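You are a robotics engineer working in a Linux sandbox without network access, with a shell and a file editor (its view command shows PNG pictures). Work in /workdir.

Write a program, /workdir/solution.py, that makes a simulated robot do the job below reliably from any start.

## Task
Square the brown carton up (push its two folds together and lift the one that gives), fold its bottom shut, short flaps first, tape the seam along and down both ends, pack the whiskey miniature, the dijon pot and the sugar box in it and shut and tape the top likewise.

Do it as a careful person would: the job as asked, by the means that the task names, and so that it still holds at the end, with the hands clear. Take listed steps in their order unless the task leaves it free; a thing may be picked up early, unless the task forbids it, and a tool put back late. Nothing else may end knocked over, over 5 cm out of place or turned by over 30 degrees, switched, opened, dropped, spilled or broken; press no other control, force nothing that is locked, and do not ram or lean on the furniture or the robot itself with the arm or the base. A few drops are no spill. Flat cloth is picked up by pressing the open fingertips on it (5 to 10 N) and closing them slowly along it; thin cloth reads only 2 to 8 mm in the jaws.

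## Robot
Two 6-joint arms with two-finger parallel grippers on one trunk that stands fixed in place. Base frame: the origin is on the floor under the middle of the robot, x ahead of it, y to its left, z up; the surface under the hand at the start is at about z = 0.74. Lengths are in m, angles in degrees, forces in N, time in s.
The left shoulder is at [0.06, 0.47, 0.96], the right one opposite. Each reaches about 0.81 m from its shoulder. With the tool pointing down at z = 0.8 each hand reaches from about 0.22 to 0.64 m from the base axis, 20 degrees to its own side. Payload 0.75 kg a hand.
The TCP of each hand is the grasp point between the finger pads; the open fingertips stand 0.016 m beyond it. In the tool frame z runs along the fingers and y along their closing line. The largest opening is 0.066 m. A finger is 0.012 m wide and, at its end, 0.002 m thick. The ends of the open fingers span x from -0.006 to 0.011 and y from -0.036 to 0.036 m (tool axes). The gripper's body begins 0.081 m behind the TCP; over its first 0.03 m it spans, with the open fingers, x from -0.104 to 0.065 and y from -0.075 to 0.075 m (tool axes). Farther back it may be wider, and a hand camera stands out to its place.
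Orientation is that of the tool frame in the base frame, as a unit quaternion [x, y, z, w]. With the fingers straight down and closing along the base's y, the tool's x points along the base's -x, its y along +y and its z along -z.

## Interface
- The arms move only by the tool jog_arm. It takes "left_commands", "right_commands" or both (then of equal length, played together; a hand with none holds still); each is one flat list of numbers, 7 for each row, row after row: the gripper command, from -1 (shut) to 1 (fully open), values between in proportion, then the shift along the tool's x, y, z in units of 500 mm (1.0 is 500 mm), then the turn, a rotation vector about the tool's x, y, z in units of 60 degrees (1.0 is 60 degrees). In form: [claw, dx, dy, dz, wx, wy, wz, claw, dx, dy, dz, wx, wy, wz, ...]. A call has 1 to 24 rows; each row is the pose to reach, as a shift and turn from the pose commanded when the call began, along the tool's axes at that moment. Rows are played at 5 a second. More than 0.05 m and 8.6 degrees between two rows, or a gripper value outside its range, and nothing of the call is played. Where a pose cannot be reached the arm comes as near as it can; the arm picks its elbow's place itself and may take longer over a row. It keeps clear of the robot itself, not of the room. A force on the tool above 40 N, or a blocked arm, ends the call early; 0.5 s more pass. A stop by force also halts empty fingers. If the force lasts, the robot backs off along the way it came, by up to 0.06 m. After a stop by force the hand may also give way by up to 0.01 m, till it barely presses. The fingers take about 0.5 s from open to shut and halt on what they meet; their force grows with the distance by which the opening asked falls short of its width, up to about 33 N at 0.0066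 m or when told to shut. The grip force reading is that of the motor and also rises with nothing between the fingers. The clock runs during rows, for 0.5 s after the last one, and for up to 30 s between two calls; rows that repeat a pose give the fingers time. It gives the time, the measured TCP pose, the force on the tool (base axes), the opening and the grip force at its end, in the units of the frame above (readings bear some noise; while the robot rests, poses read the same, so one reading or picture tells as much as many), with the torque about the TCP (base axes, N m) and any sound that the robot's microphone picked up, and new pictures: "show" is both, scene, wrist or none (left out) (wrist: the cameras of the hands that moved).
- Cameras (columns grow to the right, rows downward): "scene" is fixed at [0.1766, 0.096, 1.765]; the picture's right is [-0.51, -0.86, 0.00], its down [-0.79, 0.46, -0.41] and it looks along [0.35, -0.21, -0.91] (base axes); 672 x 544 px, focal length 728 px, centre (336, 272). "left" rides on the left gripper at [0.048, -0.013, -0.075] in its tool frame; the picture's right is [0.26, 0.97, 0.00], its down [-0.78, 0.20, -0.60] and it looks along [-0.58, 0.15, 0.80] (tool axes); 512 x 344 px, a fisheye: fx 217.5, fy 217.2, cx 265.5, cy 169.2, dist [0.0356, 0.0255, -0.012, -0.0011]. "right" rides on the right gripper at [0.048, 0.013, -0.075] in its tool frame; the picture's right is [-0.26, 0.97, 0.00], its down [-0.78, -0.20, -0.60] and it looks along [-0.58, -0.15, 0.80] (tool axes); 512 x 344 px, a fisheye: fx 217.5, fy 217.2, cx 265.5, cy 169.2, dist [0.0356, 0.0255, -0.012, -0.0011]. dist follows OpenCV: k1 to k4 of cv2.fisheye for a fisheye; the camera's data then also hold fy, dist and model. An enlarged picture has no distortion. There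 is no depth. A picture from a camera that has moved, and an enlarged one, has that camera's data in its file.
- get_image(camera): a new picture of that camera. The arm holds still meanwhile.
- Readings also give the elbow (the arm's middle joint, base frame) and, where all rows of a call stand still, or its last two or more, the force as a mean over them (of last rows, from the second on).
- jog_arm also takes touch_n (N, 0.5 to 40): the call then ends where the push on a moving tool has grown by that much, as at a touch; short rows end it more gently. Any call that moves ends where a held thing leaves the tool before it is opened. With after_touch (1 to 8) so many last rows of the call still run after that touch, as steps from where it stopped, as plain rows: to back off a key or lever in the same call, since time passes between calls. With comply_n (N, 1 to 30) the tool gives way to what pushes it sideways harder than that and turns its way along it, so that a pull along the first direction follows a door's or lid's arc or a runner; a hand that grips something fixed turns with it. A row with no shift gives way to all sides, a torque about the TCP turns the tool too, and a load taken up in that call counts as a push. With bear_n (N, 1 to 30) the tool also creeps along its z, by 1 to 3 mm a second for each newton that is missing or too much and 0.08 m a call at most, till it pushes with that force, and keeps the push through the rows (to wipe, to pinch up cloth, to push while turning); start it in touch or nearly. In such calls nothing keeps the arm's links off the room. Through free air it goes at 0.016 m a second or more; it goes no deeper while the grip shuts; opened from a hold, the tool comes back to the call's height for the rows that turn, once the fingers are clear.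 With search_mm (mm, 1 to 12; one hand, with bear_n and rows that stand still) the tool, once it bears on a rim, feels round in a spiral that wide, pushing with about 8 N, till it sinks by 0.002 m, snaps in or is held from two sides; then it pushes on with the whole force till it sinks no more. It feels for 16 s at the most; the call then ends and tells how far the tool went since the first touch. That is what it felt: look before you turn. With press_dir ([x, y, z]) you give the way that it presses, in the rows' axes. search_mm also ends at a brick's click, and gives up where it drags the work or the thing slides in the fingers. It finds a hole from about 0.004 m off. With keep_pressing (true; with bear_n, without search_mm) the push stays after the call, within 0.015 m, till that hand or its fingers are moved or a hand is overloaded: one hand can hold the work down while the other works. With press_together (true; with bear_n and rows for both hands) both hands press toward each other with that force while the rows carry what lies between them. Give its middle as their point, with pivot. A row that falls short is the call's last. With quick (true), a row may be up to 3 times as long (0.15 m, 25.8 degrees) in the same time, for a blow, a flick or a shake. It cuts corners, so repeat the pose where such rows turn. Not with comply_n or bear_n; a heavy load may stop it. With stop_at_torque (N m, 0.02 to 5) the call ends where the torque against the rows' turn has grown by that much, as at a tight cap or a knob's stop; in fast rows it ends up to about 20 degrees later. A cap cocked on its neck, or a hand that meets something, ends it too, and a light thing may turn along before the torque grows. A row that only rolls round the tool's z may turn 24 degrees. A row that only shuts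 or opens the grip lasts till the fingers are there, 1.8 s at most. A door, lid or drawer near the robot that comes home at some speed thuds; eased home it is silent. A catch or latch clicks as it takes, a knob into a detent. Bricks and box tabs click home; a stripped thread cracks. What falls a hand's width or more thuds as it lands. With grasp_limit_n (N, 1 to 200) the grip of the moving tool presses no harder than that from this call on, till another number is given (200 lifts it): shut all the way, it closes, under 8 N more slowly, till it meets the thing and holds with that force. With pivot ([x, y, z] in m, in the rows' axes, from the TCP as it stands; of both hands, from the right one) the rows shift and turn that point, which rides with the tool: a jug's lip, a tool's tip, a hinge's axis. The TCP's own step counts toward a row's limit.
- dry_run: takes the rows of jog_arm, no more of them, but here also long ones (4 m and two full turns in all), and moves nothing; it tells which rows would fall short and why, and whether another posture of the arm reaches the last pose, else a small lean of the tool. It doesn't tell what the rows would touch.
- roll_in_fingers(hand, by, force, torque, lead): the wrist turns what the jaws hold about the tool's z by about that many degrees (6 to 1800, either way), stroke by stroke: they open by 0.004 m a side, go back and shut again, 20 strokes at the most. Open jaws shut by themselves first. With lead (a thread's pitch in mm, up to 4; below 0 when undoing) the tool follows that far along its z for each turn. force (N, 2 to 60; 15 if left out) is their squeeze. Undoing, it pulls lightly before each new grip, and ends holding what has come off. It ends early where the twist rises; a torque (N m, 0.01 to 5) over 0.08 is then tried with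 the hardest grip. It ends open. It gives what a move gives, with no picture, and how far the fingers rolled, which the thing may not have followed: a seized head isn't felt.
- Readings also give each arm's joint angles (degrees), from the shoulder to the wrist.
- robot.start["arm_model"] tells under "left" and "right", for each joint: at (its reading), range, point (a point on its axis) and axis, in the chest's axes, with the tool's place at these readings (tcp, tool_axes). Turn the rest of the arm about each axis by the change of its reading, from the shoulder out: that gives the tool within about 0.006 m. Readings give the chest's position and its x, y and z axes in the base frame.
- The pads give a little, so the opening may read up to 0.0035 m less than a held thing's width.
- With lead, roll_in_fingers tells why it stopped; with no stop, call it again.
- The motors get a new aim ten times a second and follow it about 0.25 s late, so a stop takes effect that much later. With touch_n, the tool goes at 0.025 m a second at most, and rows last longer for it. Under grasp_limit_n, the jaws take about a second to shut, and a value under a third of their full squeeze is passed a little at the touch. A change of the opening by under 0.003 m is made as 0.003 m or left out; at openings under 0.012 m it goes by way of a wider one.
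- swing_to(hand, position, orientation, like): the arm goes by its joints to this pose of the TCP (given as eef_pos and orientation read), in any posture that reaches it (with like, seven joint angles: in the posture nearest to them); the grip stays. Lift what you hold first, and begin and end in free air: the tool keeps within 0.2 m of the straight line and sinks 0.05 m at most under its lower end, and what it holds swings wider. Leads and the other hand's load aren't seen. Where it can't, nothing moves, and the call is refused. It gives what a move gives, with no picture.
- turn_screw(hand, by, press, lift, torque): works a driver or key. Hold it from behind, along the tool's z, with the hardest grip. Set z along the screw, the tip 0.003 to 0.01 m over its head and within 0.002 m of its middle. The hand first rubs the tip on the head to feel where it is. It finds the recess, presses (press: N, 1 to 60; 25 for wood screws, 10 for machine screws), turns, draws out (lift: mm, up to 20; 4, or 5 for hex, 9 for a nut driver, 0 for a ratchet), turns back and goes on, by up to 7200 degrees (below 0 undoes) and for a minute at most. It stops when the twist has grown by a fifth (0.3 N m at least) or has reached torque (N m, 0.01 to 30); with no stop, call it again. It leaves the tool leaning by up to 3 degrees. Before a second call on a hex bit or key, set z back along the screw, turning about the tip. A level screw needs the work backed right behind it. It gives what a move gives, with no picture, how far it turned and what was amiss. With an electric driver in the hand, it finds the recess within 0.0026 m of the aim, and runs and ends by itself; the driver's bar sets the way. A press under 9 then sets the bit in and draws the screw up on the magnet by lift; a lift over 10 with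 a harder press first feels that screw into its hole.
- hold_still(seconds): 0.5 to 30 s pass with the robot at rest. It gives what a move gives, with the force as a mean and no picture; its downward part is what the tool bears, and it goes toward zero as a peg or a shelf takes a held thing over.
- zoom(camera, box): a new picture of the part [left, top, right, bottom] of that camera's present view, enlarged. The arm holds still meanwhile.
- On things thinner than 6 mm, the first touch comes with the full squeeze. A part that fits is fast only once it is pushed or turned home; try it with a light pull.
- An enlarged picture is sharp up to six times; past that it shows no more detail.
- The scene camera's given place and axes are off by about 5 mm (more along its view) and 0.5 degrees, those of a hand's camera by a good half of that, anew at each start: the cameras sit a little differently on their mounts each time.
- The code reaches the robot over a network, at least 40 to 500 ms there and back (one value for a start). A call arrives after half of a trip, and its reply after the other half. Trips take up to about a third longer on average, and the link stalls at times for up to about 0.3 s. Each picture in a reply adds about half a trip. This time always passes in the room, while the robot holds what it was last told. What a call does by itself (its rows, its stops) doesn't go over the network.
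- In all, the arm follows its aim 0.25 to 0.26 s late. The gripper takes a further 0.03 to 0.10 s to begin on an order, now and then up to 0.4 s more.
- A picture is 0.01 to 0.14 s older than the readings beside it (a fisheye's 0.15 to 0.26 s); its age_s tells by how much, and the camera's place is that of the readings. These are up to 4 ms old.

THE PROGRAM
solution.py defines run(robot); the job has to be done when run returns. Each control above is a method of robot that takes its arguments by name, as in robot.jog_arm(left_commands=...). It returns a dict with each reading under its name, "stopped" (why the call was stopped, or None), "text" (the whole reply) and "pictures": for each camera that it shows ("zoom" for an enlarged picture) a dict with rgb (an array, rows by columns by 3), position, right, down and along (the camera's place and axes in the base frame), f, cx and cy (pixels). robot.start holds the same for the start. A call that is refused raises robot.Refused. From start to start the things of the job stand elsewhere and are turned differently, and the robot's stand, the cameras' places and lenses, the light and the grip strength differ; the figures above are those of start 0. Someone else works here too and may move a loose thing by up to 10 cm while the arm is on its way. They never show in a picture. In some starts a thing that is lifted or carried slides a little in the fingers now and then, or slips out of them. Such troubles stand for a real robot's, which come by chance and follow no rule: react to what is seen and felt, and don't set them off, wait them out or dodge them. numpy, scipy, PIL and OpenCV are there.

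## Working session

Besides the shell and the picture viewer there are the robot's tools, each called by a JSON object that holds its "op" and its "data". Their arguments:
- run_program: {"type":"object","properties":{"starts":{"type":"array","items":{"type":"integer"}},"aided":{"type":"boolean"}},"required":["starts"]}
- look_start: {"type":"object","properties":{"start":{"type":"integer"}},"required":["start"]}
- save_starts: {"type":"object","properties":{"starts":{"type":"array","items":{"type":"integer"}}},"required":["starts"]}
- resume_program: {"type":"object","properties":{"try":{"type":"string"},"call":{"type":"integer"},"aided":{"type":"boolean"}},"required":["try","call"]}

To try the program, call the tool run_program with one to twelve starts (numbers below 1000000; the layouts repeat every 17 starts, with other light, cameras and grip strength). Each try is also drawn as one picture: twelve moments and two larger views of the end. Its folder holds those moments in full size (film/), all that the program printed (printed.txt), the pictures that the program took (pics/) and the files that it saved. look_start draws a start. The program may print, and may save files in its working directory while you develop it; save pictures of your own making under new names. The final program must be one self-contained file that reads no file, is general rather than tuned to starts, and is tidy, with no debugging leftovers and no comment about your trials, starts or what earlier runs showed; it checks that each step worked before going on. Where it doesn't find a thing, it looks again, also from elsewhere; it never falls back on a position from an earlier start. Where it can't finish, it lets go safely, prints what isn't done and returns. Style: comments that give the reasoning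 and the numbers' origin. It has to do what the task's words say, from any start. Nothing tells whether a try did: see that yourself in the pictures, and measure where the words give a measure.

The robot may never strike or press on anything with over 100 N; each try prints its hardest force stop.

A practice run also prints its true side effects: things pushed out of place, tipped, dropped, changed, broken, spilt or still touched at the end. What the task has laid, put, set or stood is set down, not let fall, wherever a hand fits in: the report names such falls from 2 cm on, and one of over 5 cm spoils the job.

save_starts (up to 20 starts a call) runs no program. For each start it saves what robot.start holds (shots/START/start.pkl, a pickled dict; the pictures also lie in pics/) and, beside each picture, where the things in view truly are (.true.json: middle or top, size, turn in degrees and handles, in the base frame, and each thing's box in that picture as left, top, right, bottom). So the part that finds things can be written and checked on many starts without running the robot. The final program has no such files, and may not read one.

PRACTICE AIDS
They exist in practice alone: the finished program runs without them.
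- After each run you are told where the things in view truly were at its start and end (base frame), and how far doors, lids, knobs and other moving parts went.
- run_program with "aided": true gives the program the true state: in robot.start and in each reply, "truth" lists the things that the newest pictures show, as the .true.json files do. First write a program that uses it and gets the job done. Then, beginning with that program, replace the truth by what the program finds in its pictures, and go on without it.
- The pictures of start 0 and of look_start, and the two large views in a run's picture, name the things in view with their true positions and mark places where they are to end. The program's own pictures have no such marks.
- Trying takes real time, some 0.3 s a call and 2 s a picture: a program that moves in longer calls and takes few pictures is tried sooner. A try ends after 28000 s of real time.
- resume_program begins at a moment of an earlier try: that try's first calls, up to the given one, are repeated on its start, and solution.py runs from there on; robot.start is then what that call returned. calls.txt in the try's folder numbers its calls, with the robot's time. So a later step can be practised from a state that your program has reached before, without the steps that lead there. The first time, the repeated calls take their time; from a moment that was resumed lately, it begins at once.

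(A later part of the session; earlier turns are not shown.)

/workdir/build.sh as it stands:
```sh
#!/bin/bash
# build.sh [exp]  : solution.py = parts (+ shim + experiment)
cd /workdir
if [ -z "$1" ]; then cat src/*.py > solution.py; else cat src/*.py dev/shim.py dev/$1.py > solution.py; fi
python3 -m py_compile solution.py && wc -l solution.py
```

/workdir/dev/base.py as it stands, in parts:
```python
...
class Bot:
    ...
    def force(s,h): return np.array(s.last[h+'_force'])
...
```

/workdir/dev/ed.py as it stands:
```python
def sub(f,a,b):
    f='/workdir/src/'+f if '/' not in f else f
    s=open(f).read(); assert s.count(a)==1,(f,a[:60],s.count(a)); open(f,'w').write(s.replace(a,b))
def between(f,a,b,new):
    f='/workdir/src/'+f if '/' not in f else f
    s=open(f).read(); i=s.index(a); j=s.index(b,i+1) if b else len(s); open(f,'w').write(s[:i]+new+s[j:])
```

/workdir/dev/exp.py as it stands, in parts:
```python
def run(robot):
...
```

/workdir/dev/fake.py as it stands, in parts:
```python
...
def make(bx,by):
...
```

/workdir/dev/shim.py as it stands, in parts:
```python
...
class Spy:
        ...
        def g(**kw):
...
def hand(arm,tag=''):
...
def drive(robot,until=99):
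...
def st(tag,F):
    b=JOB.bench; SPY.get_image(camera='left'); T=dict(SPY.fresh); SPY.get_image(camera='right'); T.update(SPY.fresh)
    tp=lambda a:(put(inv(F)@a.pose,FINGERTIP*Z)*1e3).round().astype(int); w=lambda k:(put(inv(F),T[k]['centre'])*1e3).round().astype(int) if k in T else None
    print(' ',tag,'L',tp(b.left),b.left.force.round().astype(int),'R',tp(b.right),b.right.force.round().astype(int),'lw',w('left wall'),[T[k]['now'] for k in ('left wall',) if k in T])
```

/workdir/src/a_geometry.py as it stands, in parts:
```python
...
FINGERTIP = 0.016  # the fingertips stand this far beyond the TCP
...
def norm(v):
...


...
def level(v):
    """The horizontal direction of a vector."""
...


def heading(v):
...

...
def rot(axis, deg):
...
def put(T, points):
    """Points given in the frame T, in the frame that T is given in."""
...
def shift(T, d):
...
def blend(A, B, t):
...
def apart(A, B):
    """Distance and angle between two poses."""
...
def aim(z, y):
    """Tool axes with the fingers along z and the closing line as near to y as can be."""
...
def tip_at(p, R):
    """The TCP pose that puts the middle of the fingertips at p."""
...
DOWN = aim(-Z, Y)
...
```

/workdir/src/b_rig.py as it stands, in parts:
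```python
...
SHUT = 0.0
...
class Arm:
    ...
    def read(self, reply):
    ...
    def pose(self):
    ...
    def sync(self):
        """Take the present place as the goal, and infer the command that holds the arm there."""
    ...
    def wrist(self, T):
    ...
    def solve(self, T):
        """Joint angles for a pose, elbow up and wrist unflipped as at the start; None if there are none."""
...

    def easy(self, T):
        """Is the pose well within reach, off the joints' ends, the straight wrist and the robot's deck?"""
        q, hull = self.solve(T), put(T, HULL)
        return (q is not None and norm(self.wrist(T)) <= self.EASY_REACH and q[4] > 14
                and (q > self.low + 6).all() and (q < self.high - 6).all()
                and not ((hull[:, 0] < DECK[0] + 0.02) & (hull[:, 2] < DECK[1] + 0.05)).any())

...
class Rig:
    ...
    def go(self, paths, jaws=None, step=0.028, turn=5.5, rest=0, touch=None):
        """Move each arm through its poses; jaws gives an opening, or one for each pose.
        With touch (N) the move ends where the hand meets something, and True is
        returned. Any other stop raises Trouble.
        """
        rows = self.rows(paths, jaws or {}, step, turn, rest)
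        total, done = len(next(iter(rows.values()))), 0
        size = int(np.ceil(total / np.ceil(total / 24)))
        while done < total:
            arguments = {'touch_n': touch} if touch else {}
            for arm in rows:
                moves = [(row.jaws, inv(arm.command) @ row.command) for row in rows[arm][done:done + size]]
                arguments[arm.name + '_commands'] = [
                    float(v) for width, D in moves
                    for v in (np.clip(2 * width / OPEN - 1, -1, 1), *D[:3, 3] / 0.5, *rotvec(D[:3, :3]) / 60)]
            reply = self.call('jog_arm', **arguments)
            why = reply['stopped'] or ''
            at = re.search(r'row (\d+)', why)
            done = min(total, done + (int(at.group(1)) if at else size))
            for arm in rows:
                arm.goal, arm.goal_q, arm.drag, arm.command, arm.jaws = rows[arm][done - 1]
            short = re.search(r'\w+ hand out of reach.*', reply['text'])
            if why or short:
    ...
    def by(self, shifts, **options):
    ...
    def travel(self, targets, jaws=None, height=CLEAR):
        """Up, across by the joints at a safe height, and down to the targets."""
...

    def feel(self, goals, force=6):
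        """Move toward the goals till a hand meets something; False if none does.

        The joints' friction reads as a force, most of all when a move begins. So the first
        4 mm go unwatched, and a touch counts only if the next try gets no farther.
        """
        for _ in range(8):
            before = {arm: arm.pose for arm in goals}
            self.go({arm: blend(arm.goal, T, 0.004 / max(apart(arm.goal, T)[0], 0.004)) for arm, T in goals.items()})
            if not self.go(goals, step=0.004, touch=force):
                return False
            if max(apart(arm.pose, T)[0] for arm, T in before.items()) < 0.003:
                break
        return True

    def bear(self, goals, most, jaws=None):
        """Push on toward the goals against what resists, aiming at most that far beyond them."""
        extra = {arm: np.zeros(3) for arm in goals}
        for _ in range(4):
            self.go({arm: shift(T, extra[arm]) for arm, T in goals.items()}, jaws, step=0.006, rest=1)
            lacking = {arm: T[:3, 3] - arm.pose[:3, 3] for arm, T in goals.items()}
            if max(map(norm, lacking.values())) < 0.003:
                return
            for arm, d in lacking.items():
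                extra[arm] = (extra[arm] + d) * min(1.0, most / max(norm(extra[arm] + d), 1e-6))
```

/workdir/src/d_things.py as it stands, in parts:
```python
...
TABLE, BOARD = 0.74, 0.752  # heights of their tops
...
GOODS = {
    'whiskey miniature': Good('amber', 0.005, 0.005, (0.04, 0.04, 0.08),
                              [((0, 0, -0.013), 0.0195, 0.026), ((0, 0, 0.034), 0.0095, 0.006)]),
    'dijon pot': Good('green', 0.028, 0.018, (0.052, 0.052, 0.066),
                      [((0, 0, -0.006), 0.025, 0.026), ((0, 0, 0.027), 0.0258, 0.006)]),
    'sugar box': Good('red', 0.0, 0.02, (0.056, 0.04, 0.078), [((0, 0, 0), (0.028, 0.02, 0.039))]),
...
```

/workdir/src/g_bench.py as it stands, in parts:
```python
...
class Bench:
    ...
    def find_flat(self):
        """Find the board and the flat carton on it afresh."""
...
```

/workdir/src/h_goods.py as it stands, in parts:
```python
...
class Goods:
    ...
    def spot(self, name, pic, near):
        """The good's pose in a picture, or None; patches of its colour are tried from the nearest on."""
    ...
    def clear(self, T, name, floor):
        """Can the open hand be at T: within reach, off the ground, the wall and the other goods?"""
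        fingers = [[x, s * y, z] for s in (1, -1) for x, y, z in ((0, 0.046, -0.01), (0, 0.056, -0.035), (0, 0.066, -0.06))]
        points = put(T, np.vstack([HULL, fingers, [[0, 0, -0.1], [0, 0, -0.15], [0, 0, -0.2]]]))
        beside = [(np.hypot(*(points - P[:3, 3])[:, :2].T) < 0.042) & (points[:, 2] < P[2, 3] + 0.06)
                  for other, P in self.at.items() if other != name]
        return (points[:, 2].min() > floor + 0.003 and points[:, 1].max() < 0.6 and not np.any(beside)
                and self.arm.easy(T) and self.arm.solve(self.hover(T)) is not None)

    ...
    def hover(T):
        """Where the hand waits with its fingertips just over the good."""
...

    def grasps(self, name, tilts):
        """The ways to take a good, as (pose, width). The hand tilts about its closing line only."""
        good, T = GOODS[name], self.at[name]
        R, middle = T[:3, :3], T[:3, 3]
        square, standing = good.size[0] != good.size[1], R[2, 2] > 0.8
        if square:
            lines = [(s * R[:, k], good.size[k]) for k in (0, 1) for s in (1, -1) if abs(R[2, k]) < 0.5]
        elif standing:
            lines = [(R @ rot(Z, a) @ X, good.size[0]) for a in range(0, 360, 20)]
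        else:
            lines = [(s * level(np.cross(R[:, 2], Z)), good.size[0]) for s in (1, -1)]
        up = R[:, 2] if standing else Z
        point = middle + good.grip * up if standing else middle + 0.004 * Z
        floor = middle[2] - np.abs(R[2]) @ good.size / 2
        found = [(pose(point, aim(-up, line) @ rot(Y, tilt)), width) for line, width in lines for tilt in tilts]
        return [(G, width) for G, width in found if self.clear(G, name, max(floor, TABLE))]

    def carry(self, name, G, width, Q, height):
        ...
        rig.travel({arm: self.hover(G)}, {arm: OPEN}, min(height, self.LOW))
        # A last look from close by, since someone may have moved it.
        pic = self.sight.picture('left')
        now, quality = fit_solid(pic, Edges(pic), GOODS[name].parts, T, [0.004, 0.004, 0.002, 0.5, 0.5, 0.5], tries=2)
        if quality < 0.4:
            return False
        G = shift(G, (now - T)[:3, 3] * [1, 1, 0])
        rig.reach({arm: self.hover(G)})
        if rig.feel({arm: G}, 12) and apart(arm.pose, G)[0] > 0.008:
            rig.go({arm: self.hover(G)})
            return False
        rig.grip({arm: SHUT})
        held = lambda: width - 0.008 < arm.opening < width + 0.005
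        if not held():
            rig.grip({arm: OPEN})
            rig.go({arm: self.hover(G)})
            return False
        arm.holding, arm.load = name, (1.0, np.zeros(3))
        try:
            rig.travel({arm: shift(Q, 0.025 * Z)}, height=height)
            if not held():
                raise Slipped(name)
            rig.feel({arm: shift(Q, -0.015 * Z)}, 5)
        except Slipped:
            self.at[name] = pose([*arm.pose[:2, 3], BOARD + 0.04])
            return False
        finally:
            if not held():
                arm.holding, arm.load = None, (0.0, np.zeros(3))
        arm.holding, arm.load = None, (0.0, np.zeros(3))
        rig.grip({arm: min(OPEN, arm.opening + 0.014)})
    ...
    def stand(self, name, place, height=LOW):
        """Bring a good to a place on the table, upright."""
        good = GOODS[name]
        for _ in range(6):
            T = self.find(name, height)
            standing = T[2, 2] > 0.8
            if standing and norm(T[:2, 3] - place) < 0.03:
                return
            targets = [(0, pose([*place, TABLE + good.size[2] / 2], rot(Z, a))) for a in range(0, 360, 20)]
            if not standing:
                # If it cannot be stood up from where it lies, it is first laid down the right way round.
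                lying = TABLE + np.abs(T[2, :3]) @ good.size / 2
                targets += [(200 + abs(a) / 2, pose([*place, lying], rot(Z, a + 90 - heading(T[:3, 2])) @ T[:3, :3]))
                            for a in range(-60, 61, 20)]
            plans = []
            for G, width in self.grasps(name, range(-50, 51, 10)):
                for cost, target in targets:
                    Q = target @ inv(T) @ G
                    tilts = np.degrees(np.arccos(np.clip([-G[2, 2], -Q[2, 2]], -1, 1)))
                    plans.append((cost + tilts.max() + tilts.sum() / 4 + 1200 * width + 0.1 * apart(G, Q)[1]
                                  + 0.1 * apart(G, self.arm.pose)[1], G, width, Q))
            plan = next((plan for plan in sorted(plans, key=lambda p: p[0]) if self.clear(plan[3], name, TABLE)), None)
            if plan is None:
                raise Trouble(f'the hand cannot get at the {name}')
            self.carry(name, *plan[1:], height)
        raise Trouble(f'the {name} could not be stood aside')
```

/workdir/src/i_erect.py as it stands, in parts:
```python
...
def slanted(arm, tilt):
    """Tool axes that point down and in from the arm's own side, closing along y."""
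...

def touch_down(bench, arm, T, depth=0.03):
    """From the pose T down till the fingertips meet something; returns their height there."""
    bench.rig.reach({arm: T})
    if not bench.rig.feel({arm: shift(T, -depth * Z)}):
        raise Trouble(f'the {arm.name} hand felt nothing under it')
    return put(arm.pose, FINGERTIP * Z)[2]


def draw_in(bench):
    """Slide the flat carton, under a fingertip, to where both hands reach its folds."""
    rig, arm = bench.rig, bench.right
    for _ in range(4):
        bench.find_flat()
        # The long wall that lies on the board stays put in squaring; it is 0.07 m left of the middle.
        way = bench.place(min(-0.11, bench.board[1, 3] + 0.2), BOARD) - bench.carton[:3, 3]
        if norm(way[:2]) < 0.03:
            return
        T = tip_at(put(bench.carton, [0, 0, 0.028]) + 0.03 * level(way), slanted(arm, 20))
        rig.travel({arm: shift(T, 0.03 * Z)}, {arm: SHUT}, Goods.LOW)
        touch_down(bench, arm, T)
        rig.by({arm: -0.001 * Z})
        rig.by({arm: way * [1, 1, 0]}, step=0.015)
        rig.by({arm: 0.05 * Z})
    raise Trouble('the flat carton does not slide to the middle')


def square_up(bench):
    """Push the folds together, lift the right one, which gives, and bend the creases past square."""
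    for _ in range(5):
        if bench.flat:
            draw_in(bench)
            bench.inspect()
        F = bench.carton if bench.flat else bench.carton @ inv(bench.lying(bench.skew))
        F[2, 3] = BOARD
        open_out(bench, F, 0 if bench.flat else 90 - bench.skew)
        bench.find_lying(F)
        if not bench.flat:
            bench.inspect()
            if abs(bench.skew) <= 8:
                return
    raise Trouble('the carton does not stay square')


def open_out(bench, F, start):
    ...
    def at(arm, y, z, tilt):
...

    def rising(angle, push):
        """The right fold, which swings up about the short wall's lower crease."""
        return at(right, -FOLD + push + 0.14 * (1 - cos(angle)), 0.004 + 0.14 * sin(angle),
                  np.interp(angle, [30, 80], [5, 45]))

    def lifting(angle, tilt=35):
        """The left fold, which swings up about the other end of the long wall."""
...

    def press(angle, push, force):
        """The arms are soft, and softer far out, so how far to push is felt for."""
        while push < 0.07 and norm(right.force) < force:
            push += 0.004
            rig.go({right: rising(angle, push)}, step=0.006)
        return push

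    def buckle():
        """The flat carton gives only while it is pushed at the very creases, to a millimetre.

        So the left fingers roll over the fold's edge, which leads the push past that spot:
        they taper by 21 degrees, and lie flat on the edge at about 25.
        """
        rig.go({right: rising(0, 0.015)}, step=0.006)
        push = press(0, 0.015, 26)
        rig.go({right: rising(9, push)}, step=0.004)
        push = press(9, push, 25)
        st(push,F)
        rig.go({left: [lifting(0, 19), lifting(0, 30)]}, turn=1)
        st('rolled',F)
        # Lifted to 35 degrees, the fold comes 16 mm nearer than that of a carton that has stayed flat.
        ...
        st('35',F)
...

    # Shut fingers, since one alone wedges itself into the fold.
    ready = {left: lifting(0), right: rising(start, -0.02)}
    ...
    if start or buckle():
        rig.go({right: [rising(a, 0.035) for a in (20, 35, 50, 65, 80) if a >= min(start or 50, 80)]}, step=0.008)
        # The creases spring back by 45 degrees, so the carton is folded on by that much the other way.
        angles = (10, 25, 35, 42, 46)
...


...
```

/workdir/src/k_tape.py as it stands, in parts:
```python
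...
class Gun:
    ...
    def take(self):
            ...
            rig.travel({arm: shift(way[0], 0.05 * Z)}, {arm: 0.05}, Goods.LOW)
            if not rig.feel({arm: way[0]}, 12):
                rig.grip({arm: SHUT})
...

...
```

```bash
cd /workdir && python3 - <<'E'
exec(open('/workdir/dev/ed.py').read())
between('b_rig.py','''    def feel(self''','''    def bear(''','''    def feel(self, arm, T, force, near):
        """Move toward T till the hand meets something; returns how far short of T it is then.

        The joints' friction reads as a force, most of all when a move begins. So the first 4 mm go
        unwatched, and a touch that is not near T counts only if a firmer try gets no farther.
        """
        self.go({arm: blend(arm.goal, T, 0.004 / max(apart(arm.goal, T)[0], 0.004))})
        short = np.inf
        for firmer in (0, 8, 8, 8, 8, 8):
            if not self.go({arm: T}, step=0.004, touch=force + firmer):
                return 0.0
            before, short = short, apart(arm.pose, T)[0]
            if short < near or before - short < 0.003:
                break
        return short

''')
sub('b_rig.py','''                for arm in rows:
                    arm.drag = np.zeros(6)
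                    arm.sync()
                if touch and 'as was asked' in why:
                    return True''','''                touched = 'as was asked' in why
                for arm in rows:
                    # After a touch the command keeps its lead on the arm; after other stops it has none.
                    arm.drag = arm.drag * touched
                    arm.sync()
                if touched:
                    return True''')
between('i_erect.py','def touch_down(','def draw_in(','')
sub('i_erect.py','''        T = tip_at(put(bench.carton, [0, 0, 0.028]) + 0.03 * level(way), slanted(arm, 20))
        rig.travel({arm: shift(T, 0.03 * Z)}, {arm: SHUT}, Goods.LOW)
        touch_down(bench, arm, T)
''','''        T = tip_at(put(bench.carton, [0, 0, 0.012]) + 0.03 * level(way), slanted(arm, 20))
        rig.travel({arm: shift(T, 0.02 * Z)}, {arm: SHUT}, Goods.LOW)
        rig.feel(arm, shift(T, -0.012 * Z), 6, 0.016)
''')
sub('h_goods.py','if rig.feel({arm: G}, 12) and apart(arm.pose, G)[0] > 0.008:','if rig.feel(arm, G, 12, 0.008) > 0.008:')
sub('h_goods.py','rig.feel({arm: shift(Q, -0.015 * Z)}, 5)','rig.feel(arm, shift(Q, -0.015 * Z), 5, 0.022)')
sub('k_tape.py','if not rig.feel({arm: way[0]}, 12):','if rig.feel(arm, way[0], 12, 0.004) < 0.004:')
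sub('h_goods.py','''            lines = [(s * R[:, k], good.size[k]) for k in (0, 1) for s in (1, -1) if abs(R[2, k]) < 0.5]''',
'''            # Across its narrow way the jaws have room to close on it askew, and turn it straight.
            lines = [(rot(Z, askew) @ R[:, k] * s, good.size[k], abs(askew)) for k in (0, 1) for s in (1, -1)
                     for askew in (0, 10, -10, 20, -20)[:1 + 4 * k] if abs(R[2, k]) < 0.5]''')
sub('h_goods.py','[(R @ rot(Z, a) @ X, good.size[0]) for a','[(R @ rot(Z, a) @ X, good.size[0], 0) for a')
sub('h_goods.py','[(s * level(np.cross(R[:, 2], Z)), good.size[0]) for s','[(s * level(np.cross(R[:, 2], Z)), good.size[0], 0) for s')
sub('h_goods.py','''        found = [(pose(point, aim(-up, line) @ rot(Y, tilt)), width) for line, width in lines for tilt in tilts]
        return [(G, width) for G, width in found if self.clear(G, name, max(floor, TABLE))]''','''        found = [(pose(point, aim(-up, line) @ rot(Y, tilt)), width, 1200 * width + 3 * askew)
                 for line, width, askew in lines for tilt in range(-80, 81, 10)]
        return [grasp for grasp in found if self.clear(grasp[0], name, max(floor, TABLE))]''')
sub('h_goods.py','''    def grasps(self, name, tilts):
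        """The ways to take a good, as (pose, width). The hand tilts about its closing line only."""''','''    def grasps(self, name):
        """The ways to take a good, as (pose, width, cost). The hand tilts about its closing line only."""''')
sub('h_goods.py','for G, width in self.grasps(name, range(-50, 51, 10)):','for G, width, effort in self.grasps(name):')
sub('h_goods.py','tilts.sum() / 4 + 1200 * width + 0.1','tilts.sum() / 4 + effort + 0.1')
between('i_erect.py','''    def buckle():''','''    # Shut fingers, since''','''    def span():
        return norm(put(left.pose, FINGERTIP * Z) - put(right.pose, FINGERTIP * Z))

    def buckle():
        """The flat carton gives only while it is pushed at the very creases, to a millimetre.

        So the fingers roll over the folds' edges, which leads the push past that spot. They taper by
        21 degrees, and the edges lean by 9 once the right fold is lifted as high as it is at 22.
        """
        rig.go({right: rising(0, 0.015)}, step=0.006)
        push = press(0, 0.015, 5, 26)
        flat = span()
        rig.go({right: rising(22, push)}, step=0.004)
        for left_tilt, right_tilt in ((35, 5), (22, 5), (36, 5), (22, 15), (36, 15), (36, 32), (22, 25), (36, 8)):
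            rig.go({left: lifting(0, left_tilt), right: rising(22, push, right_tilt)}, turn=1)
            for _ in range(2):
                st((left_tilt,right_tilt,round(push*1e3),round((span()-flat)*1e3,1)),F)
                # Open by 22 degrees, it is 6 mm shorter from fold to fold.
                if span() < flat - 0.004:
                    return True
                push = press(22, push, right_tilt, 27)
        rig.go({right: [rising(3, push), rising(1, -0.02)]}, step=0.008)
        return False

''')
sub('i_erect.py','''    def rising(angle, push):''','''    def rising(angle, push, tilt=5):''')
sub('i_erect.py','np.interp(angle, [30, 80], [5, 45]))','np.interp(angle, [22, 40, 80], [tilt, 30, 45]))')
sub('i_erect.py','''    def press(angle, push, force):
        """The arms are soft, and softer far out, so how far to push is felt for."""
        while push < 0.07 and norm(right.force) < force:
            push += 0.004
            rig.go({right: rising(angle, push)}, step=0.006)
        return push
''','''    def press(angle, push, tilt, force):
        """The arms are soft, and softer far out, so how far to push is felt for."""
        for _ in range(8):
            if push > 0.07 or norm(right.force) > force:
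                break
            push += 0.004
            rig.go({right: rising(angle, push, tilt)}, step=0.006)
        return push
''')
sub('i_erect.py','rig.go({right: rising(22, push)}, step=0.004)','push -= 0.006\n        rig.go({right: rising(22, push)}, step=0.004)')
sub('i_erect.py','''        rig.go({right: [rising(a, 0.035) for a in (20, 35, 50, 65, 80) if a >= min(start or 50, 80)]}, step=0.008)
''','''        angles = [a for a in (20, 35, 50, 65, 80) if a >= min(start or 35, 80)]
        rig.go({left: lifting(0), right: [rising(a, 0.04, 20) for a in angles]}, step=0.008)
        st('80',F)
''')
s=open('/workdir/dev/shim.py').read()
s=s.replace("""print(' ',tag,'L',tp(b.left),b.left.force.round().astype(int),'R',tp(b.right),b.right.force.round().astype(int),'lw',w('left wall'),[T[k]['now'] for k in ('left wall',) if k in T])""","""print(' ',str(tag).replace('np.float64',''),'F',round(b.left.force[1]),round(b.right.force[1]),[T[k]['now'] for k in ('left wall',) if k in T],end=';')""")
open('/workdir/dev/shim.py','w').write(s)
open('/workdir/dev/exp.py','w').write('QUIET=True\ndef run(robot):\n    drive(robot,7)\n')
E
./build.sh exp; cat > dev/t15.py <<'E'
exec(open('/workdir/dev/fake.py').read())
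b=make(0.497,-0.099); g=Goods(b)
def plan(name,p,yaw,place):
    g.at={name:pose([*p,BOARD+GOODS[name].size[2]/2],rot(Z,yaw))}
    for k,n in enumerate(n for n in GOODS if n!=name): g.at[n]=pose([*g.ASIDE[k],0.78])
    g.find=lambda n,h:g.at[n]
    out=[]
    def carry(n,G,w,Q,h): out.append((round(np.degrees(np.arccos(-G[2,2]))),w)); raise Slipped
    g.carry=carry
    try: g.stand(name,place)
    except Slipped: return out[0][0]
    except Trouble: return -1
import time
for name in ('sugar box','dijon pot'):
  for y in (0.2,0.1,0.02,-0.06,-0.14):
    t=time.time(); print(name[:5],y,[[plan(name,(x,y),yaw,g.ASIDE[2]) for yaw in ((105,150) if name[0]=='s' else (0,))] for x in (0.22,0.4,0.5,0.58,0.65,0.7)],round(time.time()-t))
E
python3 dev/t15.py
```

```text
1897 solution.py
sugar 0.2 [[0, 0], [0, 0], [0, 0], [10, 10], [40, 30], [50, 40]] 2
sugar 0.1 [[0, 0], [0, 0], [0, 0], [30, 20], [50, 40], [-1, -1]] 2
sugar 0.02 [[0, 0], [0, 0], [20, 20], [50, 40], [-1, -1], [-1, -1]] 1
sugar -0.06 [[0, 0], [20, 20], [40, 40], [-1, -1], [-1, -1], [-1, -1]] 1
sugar -0.14 [[-1, -1], [40, 50], [-1, -1], [-1, -1], [-1, -1], [-1, -1]] 0
dijon 0.2 [[0], [0], [0], [10], [30], [40]] 2
dijon 0.1 [[0], [0], [0], [20], [40], [-1]] 1
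dijon 0.02 [[0], [0], [20], [40], [-1], [-1]] 1
dijon -0.06 [[0], [20], [40], [-1], [-1], [-1]] 0
dijon -0.14 [[-1], [40], [-1], [-1], [-1], [-1]] 0
```

```bash
cd /workdir && python3 - <<'E'
exec(open('/workdir/dev/ed.py').read())
sub('b_rig.py','def easy(self, T):','def easy(self, T, reach=EASY_REACH, bend=14):')
sub('b_rig.py','norm(self.wrist(T)) <= self.EASY_REACH and q[4] > 14','norm(self.wrist(T)) <= reach and q[4] > bend')
sub('h_goods.py','and self.arm.easy(T) and self.arm.solve(self.hover(T)) is not None)','and self.arm.easy(T, 0.6, 7) and self.arm.solve(self.hover(T)) is not None)')
sub('h_goods.py','''        return [grasp for grasp in found if self.clear(grasp[0], name, max(floor, TABLE))]''','''        # A nearly straight arm is the last resort.
        return [(G, width, cost + 4000 * max(0, norm(self.arm.wrist(G)) - 0.565))
                for G, width, cost in found if self.clear(G, name, max(floor, TABLE))]''')
E
python3 dev/t15.py; ./build.sh exp
```

```text
sugar 0.2 [[0, 0], [0, 0], [0, 0], [10, 10], [40, 30], [60, 40]] 2
sugar 0.1 [[0, 0], [0, 0], [10, 10], [30, 30], [60, 40], [-1, -1]] 2
sugar 0.02 [[0, 0], [0, 0], [30, 20], [50, 40], [-1, -1], [-1, -1]] 1
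sugar -0.06 [[0, 0], [20, 30], [50, 50], [-1, -1], [-1, -1], [-1, -1]] 1
sugar -0.14 [[-1, -1], [50, 60], [-1, -1], [-1, -1], [-1, -1], [-1, -1]] 0
dijon 0.2 [[0], [0], [0], [10], [30], [40]] 2
dijon 0.1 [[0], [0], [10], [30], [40], [-1]] 1
dijon 0.02 [[0], [0], [20], [40], [-1], [-1]] 1
dijon -0.06 [[0], [20], [40], [-1], [-1], [-1]] 0
dijon -0.14 [[-1], [50], [-1], [-1], [-1], [-1]] 0
1899 solution.py
```

{"op": "resume_program", "data": {"try": "071_start19", "call": 169, "aided": true}}

```text
start 19: the program ran to its end; ended at 352 s after 68 calls; force stops 0; side effects: none; picture: runs/073_start19/film.png
truly, at the start (base frame, m): brown carton middle [0.321, -0.087, 0.754], turned -90.0 degrees; whiskey miniature middle [0.225, 0.2, 0.792], turned -15.0 degrees; brown carton inside top [0.277, -0.087, 0.825], turned -90.0 degrees; dijon pot middle [0.394, 0.209, 0.785], turned -51.0 degrees; sugar box middle [0.505, 0.086, 0.791], turned -151.0 degrees; brown carton left wall middle [0.321, -0.057, 0.76], turned to 2.0 degrees (shut 90.0, open 0.0); brown carton left top flap middle [0.404, -0.056, 0.76], turned to 0.0 degrees (shut 90.0, open 0.0); brown carton front top flap middle [0.408, -0.087, 0.754], turned to 0.0 degrees (shut 90.0, open 0.0); grey packing board middle [0.347, -0.157, 0.746], turned -90.0 degrees; brown carton left bottom flap middle [0.239, -0.057, 0.76], turned to 0.0 degrees (shut 90.0, open 0.0); brown carton back wall middle [0.322, -0.227, 0.763], turned to 178.0 degrees (shut 90.0, open 0.0); brown carton front bottom flap middle [0.235, -0.087, 0.754], turned to 0.0 degrees (shut 90.0, open 0.0); brown carton back top flap middle [0.408, -0.226, 0.763], turned to 0.0 degrees (shut 90.0, open 0.0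); brown carton back bottom flap middle [0.236, -0.227, 0.763], turned to 0.0 degrees (shut 90.0, open 0.0); carton leaflet middle [0.671, -0.151, 0.873], turned -88.0 degrees; red tape gun middle [0.347, -0.472, 0.781], turned 0.0 degrees
truly, at the end (base frame, m): brown carton middle [0.323, -0.083, 0.754], turned -90.0 degrees; whiskey miniature middle [0.313, 0.458, 0.78], turned -15.0 degrees; brown carton inside top [0.279, -0.084, 0.825], turned -90.0 degrees; dijon pot middle [0.435, 0.456, 0.773], turned -51.0 degrees; sugar box middle [0.555, 0.452, 0.779], turned -141.0 degrees; brown carton front top flap middle [0.41, -0.083, 0.754], turned to 0.0 degrees (shut 90.0, open 0.0); brown carton left top flap middle [0.406, -0.053, 0.76], turned to 0.0 degrees (shut 90.0, open 0.0); brown carton left wall middle [0.323, -0.053, 0.76], turned to 2.0 degrees (shut 90.0, open 0.0); grey packing board middle [0.347, -0.157, 0.746], turned -90.0 degrees; brown carton back top flap middle [0.41, -0.223, 0.763], turned to 0.0 degrees (shut 90.0, open 0.0); brown carton back wall middle [0.324, -0.223, 0.763], turned to 178.0 degrees (shut 90.0, open 0.0); brown carton left bottom flap middle [0.241, -0.054, 0.76], turned to 0.0 degrees (shut 90.0, open 0.0); brown carton front bottom flap middle [0.237, -0.084, 0.754], turned to 0.0 degrees (shut 90.0, open 0.0); brown carton back bottom flap middle [0.238, -0.224, 0.763], turned to 0.0 degrees (shut 90.0, open 0.0); carton leaflet middle [0.671, -0.151, 0.873], turned -88.0 degrees; red tape gun middle [0.347, -0.472, 0.781], turned 0.0 degrees
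truly, parts that move: brown carton left wall turns from 90 (shut) to 0 (open) degrees: 2 at the start, 2 to 2 on the way, 2 at the end; brown carton left top flap turns from 90 (shut) to 0 (open) degrees: 0 at the start, 0 to 0 on the way, 0 at the end; brown carton front top flap turns from 90 (shut) to 0 (open) degrees: 0 at the start, 0 to 0 on the way, 0 at the end; brown carton left bottom flap turns from 90 (shut) to 0 (open) degrees: 0 at the start, 0 to 0 on the way, 0 at the end; brown carton back wall turns from 90 (shut) to 0 (open) degrees: 178 at the start, 178 to 178 on the way, 178 at the end; brown carton front bottom flap turns from 90 (shut) to 0 (open) degrees: 0 at the start, 0 to 0 on the way, 0 at the end; brown carton back top flap turns from 90 (shut) to 0 (open) degrees: 0 at the start, 0 to 0 on the way, 0 at the end; brown carton back bottom flap turns from 90 (shut) to 0 (open) degrees: 0 at the start, 0 to 0 on the way, 0 at the end
TROUBLE in squaring the carton up # 236 : the flat carton does not slide to the middle
   # 237 true [ 0.324 -0.154  0.758] yaw -89.7 err [ 5. -0. -6.] -89.9 backB=0 backT=0 backW=178 frontB=0 frontT=0 leftB=0 leftT=0 leftW=2 rightT=-0 rightW=2
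```

```bash
cd /workdir && python3 - <<'E'
exec(open('/workdir/dev/ed.py').read())
sub('i_erect.py','rig.by({arm: -0.001 * Z})','rig.by({arm: -0.007 * Z})')
exec(open('/workdir/dev/fake.py').read())
b=make(0.497,-0.099); a=b.left
for p in ([0.644,0.024,0.81],[0.66,0.0,0.81]):
  az=heading(np.array(p)-a.shoulder)
  for d in (0,15):
    o=[]
    for t in range(40,81,10):
        T=pose(p,rot(Z,az+d)@rot(Y,-t)@DOWN); q=a.solve(T); o.append((t,round(norm(a.wrist(T)),3),None if q is None else (int(q[3]),int(q[4]))))
    print(o)
print(a.low,a.high)
E
./build.sh exp
```

```text
[(40, 0.606, None), (50, 0.582, (0, 21)), (60, 0.564, (0, 3)), (70, 0.553, None), (80, 0.55, None)]
[(40, 0.612, None), (50, 0.589, (-30, 29)), (60, 0.572, (-68, 18)), (70, 0.561, (-115, 20)), (80, 0.559, (-138, 30))]
[(40, 0.634, None), (50, 0.609, None), (60, 0.591, None), (70, 0.58, None), (80, 0.577, None)]
[(40, 0.639, None), (50, 0.616, None), (60, 0.599, None), (70, 0.588, None), (80, 0.586, None)]
[-175. -104.    2. -175. -105. -175.] [175.  70. 178. 175. 126. 175.]
1899 solution.py
```

{"op": "resume_program", "data": {"try": "071_start19", "call": 169, "aided": true}}

```text
start 19: the program ran to its end; ended at 351 s after 68 calls; force stops 0; side effects: none; picture: runs/074_start19/film.png
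truly, at the start (base frame, m): brown carton middle [0.321, -0.087, 0.754], turned -90.0 degrees; whiskey miniature middle [0.225, 0.2, 0.792], turned -15.0 degrees; brown carton inside top [0.277, -0.087, 0.825], turned -90.0 degrees; dijon pot middle [0.394, 0.209, 0.785], turned -51.0 degrees; sugar box middle [0.505, 0.086, 0.791], turned -151.0 degrees; brown carton left wall middle [0.321, -0.057, 0.76], turned to 2.0 degrees (shut 90.0, open 0.0); brown carton left top flap middle [0.404, -0.056, 0.76], turned to 0.0 degrees (shut 90.0, open 0.0); brown carton front top flap middle [0.408, -0.087, 0.754], turned to 0.0 degrees (shut 90.0, open 0.0); grey packing board middle [0.347, -0.157, 0.746], turned -90.0 degrees; brown carton left bottom flap middle [0.239, -0.057, 0.76], turned to 0.0 degrees (shut 90.0, open 0.0); brown carton back wall middle [0.322, -0.227, 0.763], turned to 178.0 degrees (shut 90.0, open 0.0); brown carton front bottom flap middle [0.235, -0.087, 0.754], turned to 0.0 degrees (shut 90.0, open 0.0); brown carton back top flap middle [0.408, -0.226, 0.763], turned to 0.0 degrees (shut 90.0, open 0.0); brown carton back bottom flap middle [0.236, -0.227, 0.763], turned to 0.0 degrees (shut 90.0, open 0.0); carton leaflet middle [0.671, -0.151, 0.873], turned -88.0 degrees; red tape gun middle [0.347, -0.472, 0.781], turned 0.0 degrees
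truly, at the end (base frame, m): whiskey miniature middle [0.313, 0.458, 0.78], turned -15.0 degrees; brown carton inside top [0.306, -0.06, 0.825], turned -91.0 degrees; dijon pot middle [0.435, 0.456, 0.773], turned -51.0 degrees; sugar box middle [0.555, 0.452, 0.779], turned -141.0 degrees; brown carton front top flap middle [0.437, -0.062, 0.754], turned to 0.1 degrees (shut 90.0, open 0.0); brown carton left wall middle [0.351, -0.031, 0.76], turned to 2.0 degrees (shut 90.0, open 0.0); brown carton left top flap middle [0.434, -0.032, 0.76], turned to 0.0 degrees (shut 90.0, open 0.0); grey packing board middle [0.347, -0.157, 0.746], turned -90.0 degrees; brown carton back wall middle [0.348, -0.201, 0.763], turned to 178.0 degrees (shut 90.0, open 0.0); brown carton back top flap middle [0.435, -0.202, 0.763], turned to 0.0 degrees (shut 90.0, open 0.0); brown carton front bottom flap middle [0.264, -0.059, 0.754], turned to 0.1 degrees (shut 90.0, open 0.0); brown carton left bottom flap middle [0.269, -0.029, 0.76], turned to 0.0 degrees (shut 90.0, open 0.0); brown carton back bottom flap middle [0.262, -0.199, 0.763], turned to 0.0 degrees (shut 90.0, open 0.0); carton leaflet middle [0.671, -0.151, 0.873], turned -88.0 degrees; red tape gun middle [0.347, -0.472, 0.781], turned 0.0 degrees
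truly, parts that move: brown carton left wall turns from 90 (shut) to 0 (open) degrees: 2 at the start, 2 to 2 on the way, 2 at the end; brown carton left top flap turns from 90 (shut) to 0 (open) degrees: 0 at the start, 0 to 0 on the way, 0 at the end; brown carton front top flap turns from 90 (shut) to 0 (open) degrees: 0 at the start, 0 to 0.1 on the way, 0.1 at the end; brown carton left bottom flap turns from 90 (shut) to 0 (open) degrees: 0 at the start, 0 to 0 on the way, 0 at the end; brown carton back wall turns from 90 (shut) to 0 (open) degrees: 178 at the start, 178 to 178 on the way, 178 at the end; brown carton front bottom flap turns from 90 (shut) to 0 (open) degrees: 0 at the start, 0 to 0.1 on the way, 0.1 at the end; brown carton back top flap turns from 90 (shut) to 0 (open) degrees: 0 at the start, 0 to 0 on the way, 0 at the end; brown carton back bottom flap turns from 90 (shut) to 0 (open) degrees: 0 at the start, 0 to 0 on the way, 0 at the end
TROUBLE in squaring the carton up # 236 : the flat carton does not slide to the middle
   # 237 true [ 0.35  -0.131  0.758] yaw 89.1 err [-4. -8. -6.] -89.3 backB=0 backT=0 backW=178 frontB=0 frontT=0 leftB=0 leftT=0 leftW=2 rightB=-0 rightT=-0 rightW=2
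```

```bash
cd /workdir && python3 - <<'E'
exec(open('/workdir/dev/ed.py').read())
sub('i_erect.py','''        rig.by({arm: -0.007 * Z})
        rig.by({arm: way * [1, 1, 0]}, step=0.015)
''','''        rig.by({arm: -0.004 * Z})
        end = arm.pose[:3, 3] + way
        for _ in range(3):  # the dragging finger trails its command
            rig.by({arm: (end - arm.pose[:3, 3]) * [1, 1, 0]}, step=0.015)
''')
sub('i_erect.py','''    for _ in range(4):
        bench.find_flat()''','''    for _ in range(5):
        bench.find_flat()''')
sub('h_goods.py','''        found = [(pose(point''','''        tilts = [s * tilt for tilt in (0, 10, 20, 30, 40, 50, 55, 60, 70) for s in (1, -1)][1:]
        found = [(pose(point''')
sub('h_goods.py','for tilt in range(-80, 81, 10)]','for tilt in tilts]')
E
sed -i 's/for x in (0.22,0.4,0.5,0.58,0.65,0.7)/for x in (0.58,0.644,0.66)/; s/(0.2,0.1,0.02,-0.06,-0.14)/(0.024,-0.03)/' dev/t15.py; python3 dev/t15.py; ./build.sh exp
```

```text
sugar 0.024 [[50, 40], [-1, 60], [-1, -1]] 0
sugar -0.03 [[60, 55], [-1, -1], [-1, -1]] 0
dijon 0.024 [[40], [60], [-1]] 0
dijon -0.03 [[55], [-1], [-1]] 0
1902 solution.py
```

{"op": "resume_program", "data": {"try": "071_start19", "call": 169, "aided": true}}

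```text
start 19: the program ran to its end; ended at 387 s after 95 calls; force stops 0; side effects: none; picture: runs/075_start19/film.png
truly, at the start (base frame, m): brown carton middle [0.321, -0.087, 0.754], turned -90.0 degrees; whiskey miniature middle [0.225, 0.2, 0.792], turned -15.0 degrees; brown carton inside top [0.277, -0.087, 0.825], turned -90.0 degrees; dijon pot middle [0.394, 0.209, 0.785], turned -51.0 degrees; sugar box middle [0.505, 0.086, 0.791], turned -151.0 degrees; brown carton left wall middle [0.321, -0.057, 0.76], turned to 2.0 degrees (shut 90.0, open 0.0); brown carton left top flap middle [0.404, -0.056, 0.76], turned to 0.0 degrees (shut 90.0, open 0.0); brown carton front top flap middle [0.408, -0.087, 0.754], turned to 0.0 degrees (shut 90.0, open 0.0); grey packing board middle [0.347, -0.157, 0.746], turned -90.0 degrees; brown carton left bottom flap middle [0.239, -0.057, 0.76], turned to 0.0 degrees (shut 90.0, open 0.0); brown carton back wall middle [0.322, -0.227, 0.763], turned to 178.0 degrees (shut 90.0, open 0.0); brown carton front bottom flap middle [0.235, -0.087, 0.754], turned to 0.0 degrees (shut 90.0, open 0.0); brown carton back top flap middle [0.408, -0.226, 0.763], turned to 0.0 degrees (shut 90.0, open 0.0); brown carton back bottom flap middle [0.236, -0.227, 0.763], turned to 0.0 degrees (shut 90.0, open 0.0); carton leaflet middle [0.671, -0.151, 0.873], turned -88.0 degrees; red tape gun middle [0.347, -0.472, 0.781], turned 0.0 degrees
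truly, at the end (base frame, m): whiskey miniature middle [0.313, 0.458, 0.78], turned -15.0 degrees; brown carton inside top [0.279, -0.083, 0.825], turned -90.0 degrees; dijon pot middle [0.435, 0.456, 0.773], turned -51.0 degrees; sugar box middle [0.555, 0.452, 0.779], turned -141.0 degrees; brown carton front top flap middle [0.41, -0.082, 0.754], turned to 0.0 degrees (shut 90.0, open 0.0); brown carton left top flap middle [0.406, -0.052, 0.76], turned to 0.0 degrees (shut 90.0, open 0.0); brown carton left wall middle [0.323, -0.053, 0.76], turned to 2.0 degrees (shut 90.0, open 0.0); grey packing board middle [0.347, -0.157, 0.746], turned -90.0 degrees; brown carton back top flap middle [0.411, -0.222, 0.763], turned to 0.0 degrees (shut 90.0, open 0.0); brown carton back wall middle [0.324, -0.223, 0.763], turned to 178.0 degrees (shut 90.0, open 0.0); brown carton left bottom flap middle [0.241, -0.053, 0.76], turned to 0.0 degrees (shut 90.0, open 0.0); brown carton front bottom flap middle [0.237, -0.083, 0.754], turned to 0.0 degrees (shut 90.0, open 0.0); brown carton back bottom flap middle [0.238, -0.223, 0.763], turned to 0.0 degrees (shut 90.0, open 0.0); carton leaflet middle [0.671, -0.151, 0.873], turned -88.0 degrees; red tape gun middle [0.347, -0.472, 0.781], turned 0.0 degrees
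truly, parts that move: brown carton left wall turns from 90 (shut) to 0 (open) degrees: 2 at the start, 2 to 2 on the way, 2 at the end; brown carton left top flap turns from 90 (shut) to 0 (open) degrees: 0 at the start, 0 to 0 on the way, 0 at the end; brown carton front top flap turns from 90 (shut) to 0 (open) degrees: 0 at the start, 0 to 0 on the way, 0 at the end; brown carton left bottom flap turns from 90 (shut) to 0 (open) degrees: 0 at the start, 0 to 0 on the way, 0 at the end; brown carton back wall turns from 90 (shut) to 0 (open) degrees: 178 at the start, 178 to 178 on the way, 178 at the end; brown carton front bottom flap turns from 90 (shut) to 0 (open) degrees: 0 at the start, 0 to 0 on the way, 0 at the end; brown carton back top flap turns from 90 (shut) to 0 (open) degrees: 0 at the start, 0 to 0 on the way, 0 at the end; brown carton back bottom flap turns from 90 (shut) to 0 (open) degrees: 0 at the start, 0 to 0 on the way, 0 at the end
TROUBLE in squaring the carton up # 263 : the flat carton does not slide to the middle
   # 264 true [ 0.324 -0.153  0.758] yaw -89.7 err [ 6. -0. -6.] -89.8 backB=0 backT=0 backW=178 frontB=0 frontT=0 leftB=0 leftT=0 leftW=2 rightB=-0 rightT=-0 rightW=2
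```

```bash
cd /workdir && python3 - <<'E'
exec(open('/workdir/dev/ed.py').read())
between('i_erect.py','''        rig.feel(arm, shift(T, -0.012''','''        rig.by({arm: 0.05 * Z})''','''        # Aiming 12 mm too low presses with about 12 N. The dragging finger trails its command.
        rig.go({arm: shift(T, -0.012 * Z)}, step=0.006); hand(arm,'down')
        for _ in range(3):
            rig.by({arm: (T[:3, 3] + way - arm.pose[:3, 3]) * [1, 1, 0]}, step=0.015); hand(arm)
''')
E
./build.sh exp
```

```text
1901 solution.py
```

{"op": "resume_program", "data": {"try": "071_start19", "call": 169, "aided": true}}

```text
start 19: the program ran to its end; ended at 741 s after 374 calls; force stops 0; side effects: none; picture: runs/076_start19/film.png
truly, at the start (base frame, m): brown carton middle [0.321, -0.087, 0.754], turned -90.0 degrees; whiskey miniature middle [0.225, 0.2, 0.792], turned -15.0 degrees; brown carton inside top [0.277, -0.087, 0.825], turned -90.0 degrees; dijon pot middle [0.394, 0.209, 0.785], turned -51.0 degrees; sugar box middle [0.505, 0.086, 0.791], turned -151.0 degrees; brown carton left wall middle [0.321, -0.057, 0.76], turned to 2.0 degrees (shut 90.0, open 0.0); brown carton left top flap middle [0.404, -0.056, 0.76], turned to 0.0 degrees (shut 90.0, open 0.0); brown carton front top flap middle [0.408, -0.087, 0.754], turned to 0.0 degrees (shut 90.0, open 0.0); grey packing board middle [0.347, -0.157, 0.746], turned -90.0 degrees; brown carton left bottom flap middle [0.239, -0.057, 0.76], turned to 0.0 degrees (shut 90.0, open 0.0); brown carton back wall middle [0.322, -0.227, 0.763], turned to 178.0 degrees (shut 90.0, open 0.0); brown carton front bottom flap middle [0.235, -0.087, 0.754], turned to 0.0 degrees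 (shut 90.0, open 0.0); brown carton back top flap middle [0.408, -0.226, 0.763], turned to 0.0 degrees (shut 90.0, open 0.0); brown carton back bottom flap middle [0.236, -0.227, 0.763], turned to 0.0 degrees (shut 90.0, open 0.0); carton leaflet middle [0.671, -0.151, 0.873], turned -88.0 degrees; red tape gun middle [0.347, -0.472, 0.781], turned 0.0 degrees
truly, at the end (base frame, m): brown carton middle [0.368, -0.121, 0.873], turned 3.0 degrees; whiskey miniature middle [0.313, 0.458, 0.78], turned -15.0 degrees; brown carton inside top [0.364, -0.05, 0.918], turned 3.0 degrees; dijon pot middle [0.435, 0.456, 0.773], turned -51.0 degrees; sugar box middle [0.555, 0.452, 0.779], turned -141.0 degrees; brown carton front bottom flap middle [0.367, -0.096, 0.949], turned to 44.9 degrees (shut 90.0, open 0.0); brown carton back bottom flap middle [0.364, -0.002, 0.95], turned to 44.0 degrees (shut 90.0, open 0.0); brown carton left bottom flap middle [0.3, -0.054, 0.922], turned to 87.3 degrees (shut 90.0, open 0.0); brown carton right bottom flap middle [0.432, -0.045, 0.922], turned to 87.2 degrees (shut 90.0, open 0.0); brown carton back wall middle [0.363, 0.022, 0.873], turned to 91.2 degrees (shut 90.0, open 0.0); brown carton left wall middle [0.264, -0.055, 0.873], turned to 88.8 degrees (shut 90.0, open 0.0); brown carton front top flap middle [0.368, -0.121, 0.787], turned to 0.4 degrees (shut 90.0, open 0.0); brown carton back top flap middle [0.363, 0.022, 0.787], turned to 1.1 degrees (shut 90.0, open 0.0); brown carton left top flap middle [0.264, -0.055, 0.791], turned to 0.0 degrees (shut 90.0, open 0.0); brown carton right top flap middle [0.467, -0.044, 0.791], turned to 0.1 degrees (shut 90.0, open 0.0); grey packing board middle [0.347, -0.157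, 0.746], turned -90.0 degrees
truly, parts that move: brown carton left wall turns from 90 (shut) to 0 (open) degrees: 2 at the start, 2 to 135.1 on the way, 88.8 at the end; brown carton left top flap turns from 90 (shut) to 0 (open) degrees: 0 at the start, 0 to 0 on the way, 0 at the end; brown carton front top flap turns from 90 (shut) to 0 (open) degrees: 0 at the start, -0.1 to 2 on the way, 0.4 at the end; brown carton left bottom flap turns from 90 (shut) to 0 (open) degrees: 0 at the start, 0 to 152.5 on the way, 87.3 at the end; brown carton back wall turns from 90 (shut) to 0 (open) degrees: 178 at the start, 45 to 178 on the way, 91.2 at the end; brown carton front bottom flap turns from 90 (shut) to 0 (open) degrees: 0 at the start, -0.8 to 90.3 on the way, 44.9 at the end; brown carton back top flap turns from 90 (shut) to 0 (open) degrees: 0 at the start, 0 to 1.6 on the way, 1.1 at the end; brown carton back bottom flap turns from 90 (shut) to 0 (open) degrees: 0 at the start, 0 to 89.5 on the way, 44 at the end
  down r p [ 0.35  -0.137  0.779] lag [ 3.  2. 12.] F [-6. -8. 24.] o 0.0
   r p [ 0.391 -0.093  0.779] lag [ 3.  3. 12.] F [-10. -10.  17.] o 0.0
   r p [ 0.391 -0.092  0.779] lag [ 4.  4. 12.] F [ 4.  4. 10.] o 0.0
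   r p [ 0.391 -0.093  0.78 ] lag [ 4.  5. 13.] F [ 9.  8. -0.] o 0.0
  (35, 5, 25, -0.9) F 13 -21 [2.0];  (35, 5, 29, -0.7) F 14 -26 [2.0];  (22, 5, 29, 0.3) F 22 -20 [2.0];  (22, 5, 33, 0.5) F 23 -26 [2.0];  (36, 5, 33, -0.8) F 18 -24 [2.0];  (36, 5, 37, -0.7) F 18 -29 [2.0];  (22, 15, 37, -1.0) F 29 -15 [2.0];  (22, 15, 41, -1.1) F 29 -30 [2.0];  (36, 15, 41, -2.3) F 24 -28 [2.0];  (36, 15, 41, -2.3) F 24 -28 [2.0];  (36, 32, 41, -2.8) F 24 -26 [2.0];  (36, 32, 45, -2.8) F 24 -37 [2.0];  (22, 25, 45, -1.6) F 33 -28 [2.0];  (22, 25, 45, -1.6) F 33 -28 [2.0];  (36, 8, 45, -0.9) F 26 -29 [2.0];  (36, 8, 45, -0.9) F 26 -29 [2.0];  (35, 5, 21, -1.0) F 10 -18 [2.0];  (35, 5, 29, -0.8) F 14 -28 [2.0];  (22, 5, 29, -0.2) F 22 -22 [2.0];  (22, 5, 33, 0.1) F 23 -26 [2.0];  (36, 5, 33, -1.0) F 17 -25 [2.0];  (36, 5, 37, -0.8) F 17 -30 [2.0];  (22, 15, 37, -1.5) F 29 -14 [2.0];  (22, 15, 41, -1.3) F 30 -31 [2.0];  (36, 15, 41, -2.4) F 22 -28 [2.0];  (36, 15, 41, -2.4) F 22 -28 [2.0];  (36, 32, 41, -2.7) F 23 -26 [2.0];  (36, 32, 45, -2.8) F 23 -35 [2.0];  (22, 25, 45, -1.8) F 34 -28 [2.0];  (22, 25, 45, -1.8) F 34 -28 [2.0];  (36, 8, 45, -1.0) F 25 -30 [2.0];  (36, 8, 45, -1.0) F 25 -30 [2.0];  down r p [ 0.373 -0.113  0.779] lag [ 3.  2. 12.] F [-7. -7. 21.] o 0.0
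   r p [ 0.368 -0.14   0.779] lag [ 7.  7. 12.] F [7. 8. 3.] o 0.0
   r p [ 0.366 -0.146  0.78 ] lag [ 7.  6. 12.] F [7. 8. 3.] o 0.0
   r p [ 0.366 -0.146  0.779] lag [ 8.  5. 12.] F [9. 6. 3.] o 0.0
  (35, 5, 21, -0.8) F 12 -17 [2.0];  (35, 5, 25, -0.5) F 13 -26 [2.0];  (22, 5, 25, 0.2) F 20 -21 [2.0];  (22, 5, 33, 0.0) F 20 -28 [2.0];  (36, 5, 33, -0.5) F 18 -24 [2.0];  (36, 5, 37, -0.5) F 18 -30 [2.0];  (22, 15, 37, -0.8) F 28 -17 [2.0];  (22, 15, 41, -0.7) F 28 -33 [2.0];  (36, 15, 41, -1.5) F 24 -29 [2.0];  (36, 15, 41, -1.5) F 24 -29 [2.0];  (36, 32, 41, -8.2) F 23 -19 [24.4];  80 F 13 -14 [115.0];D2#459 D3#481 D4#504 D5#527 D6#543
```

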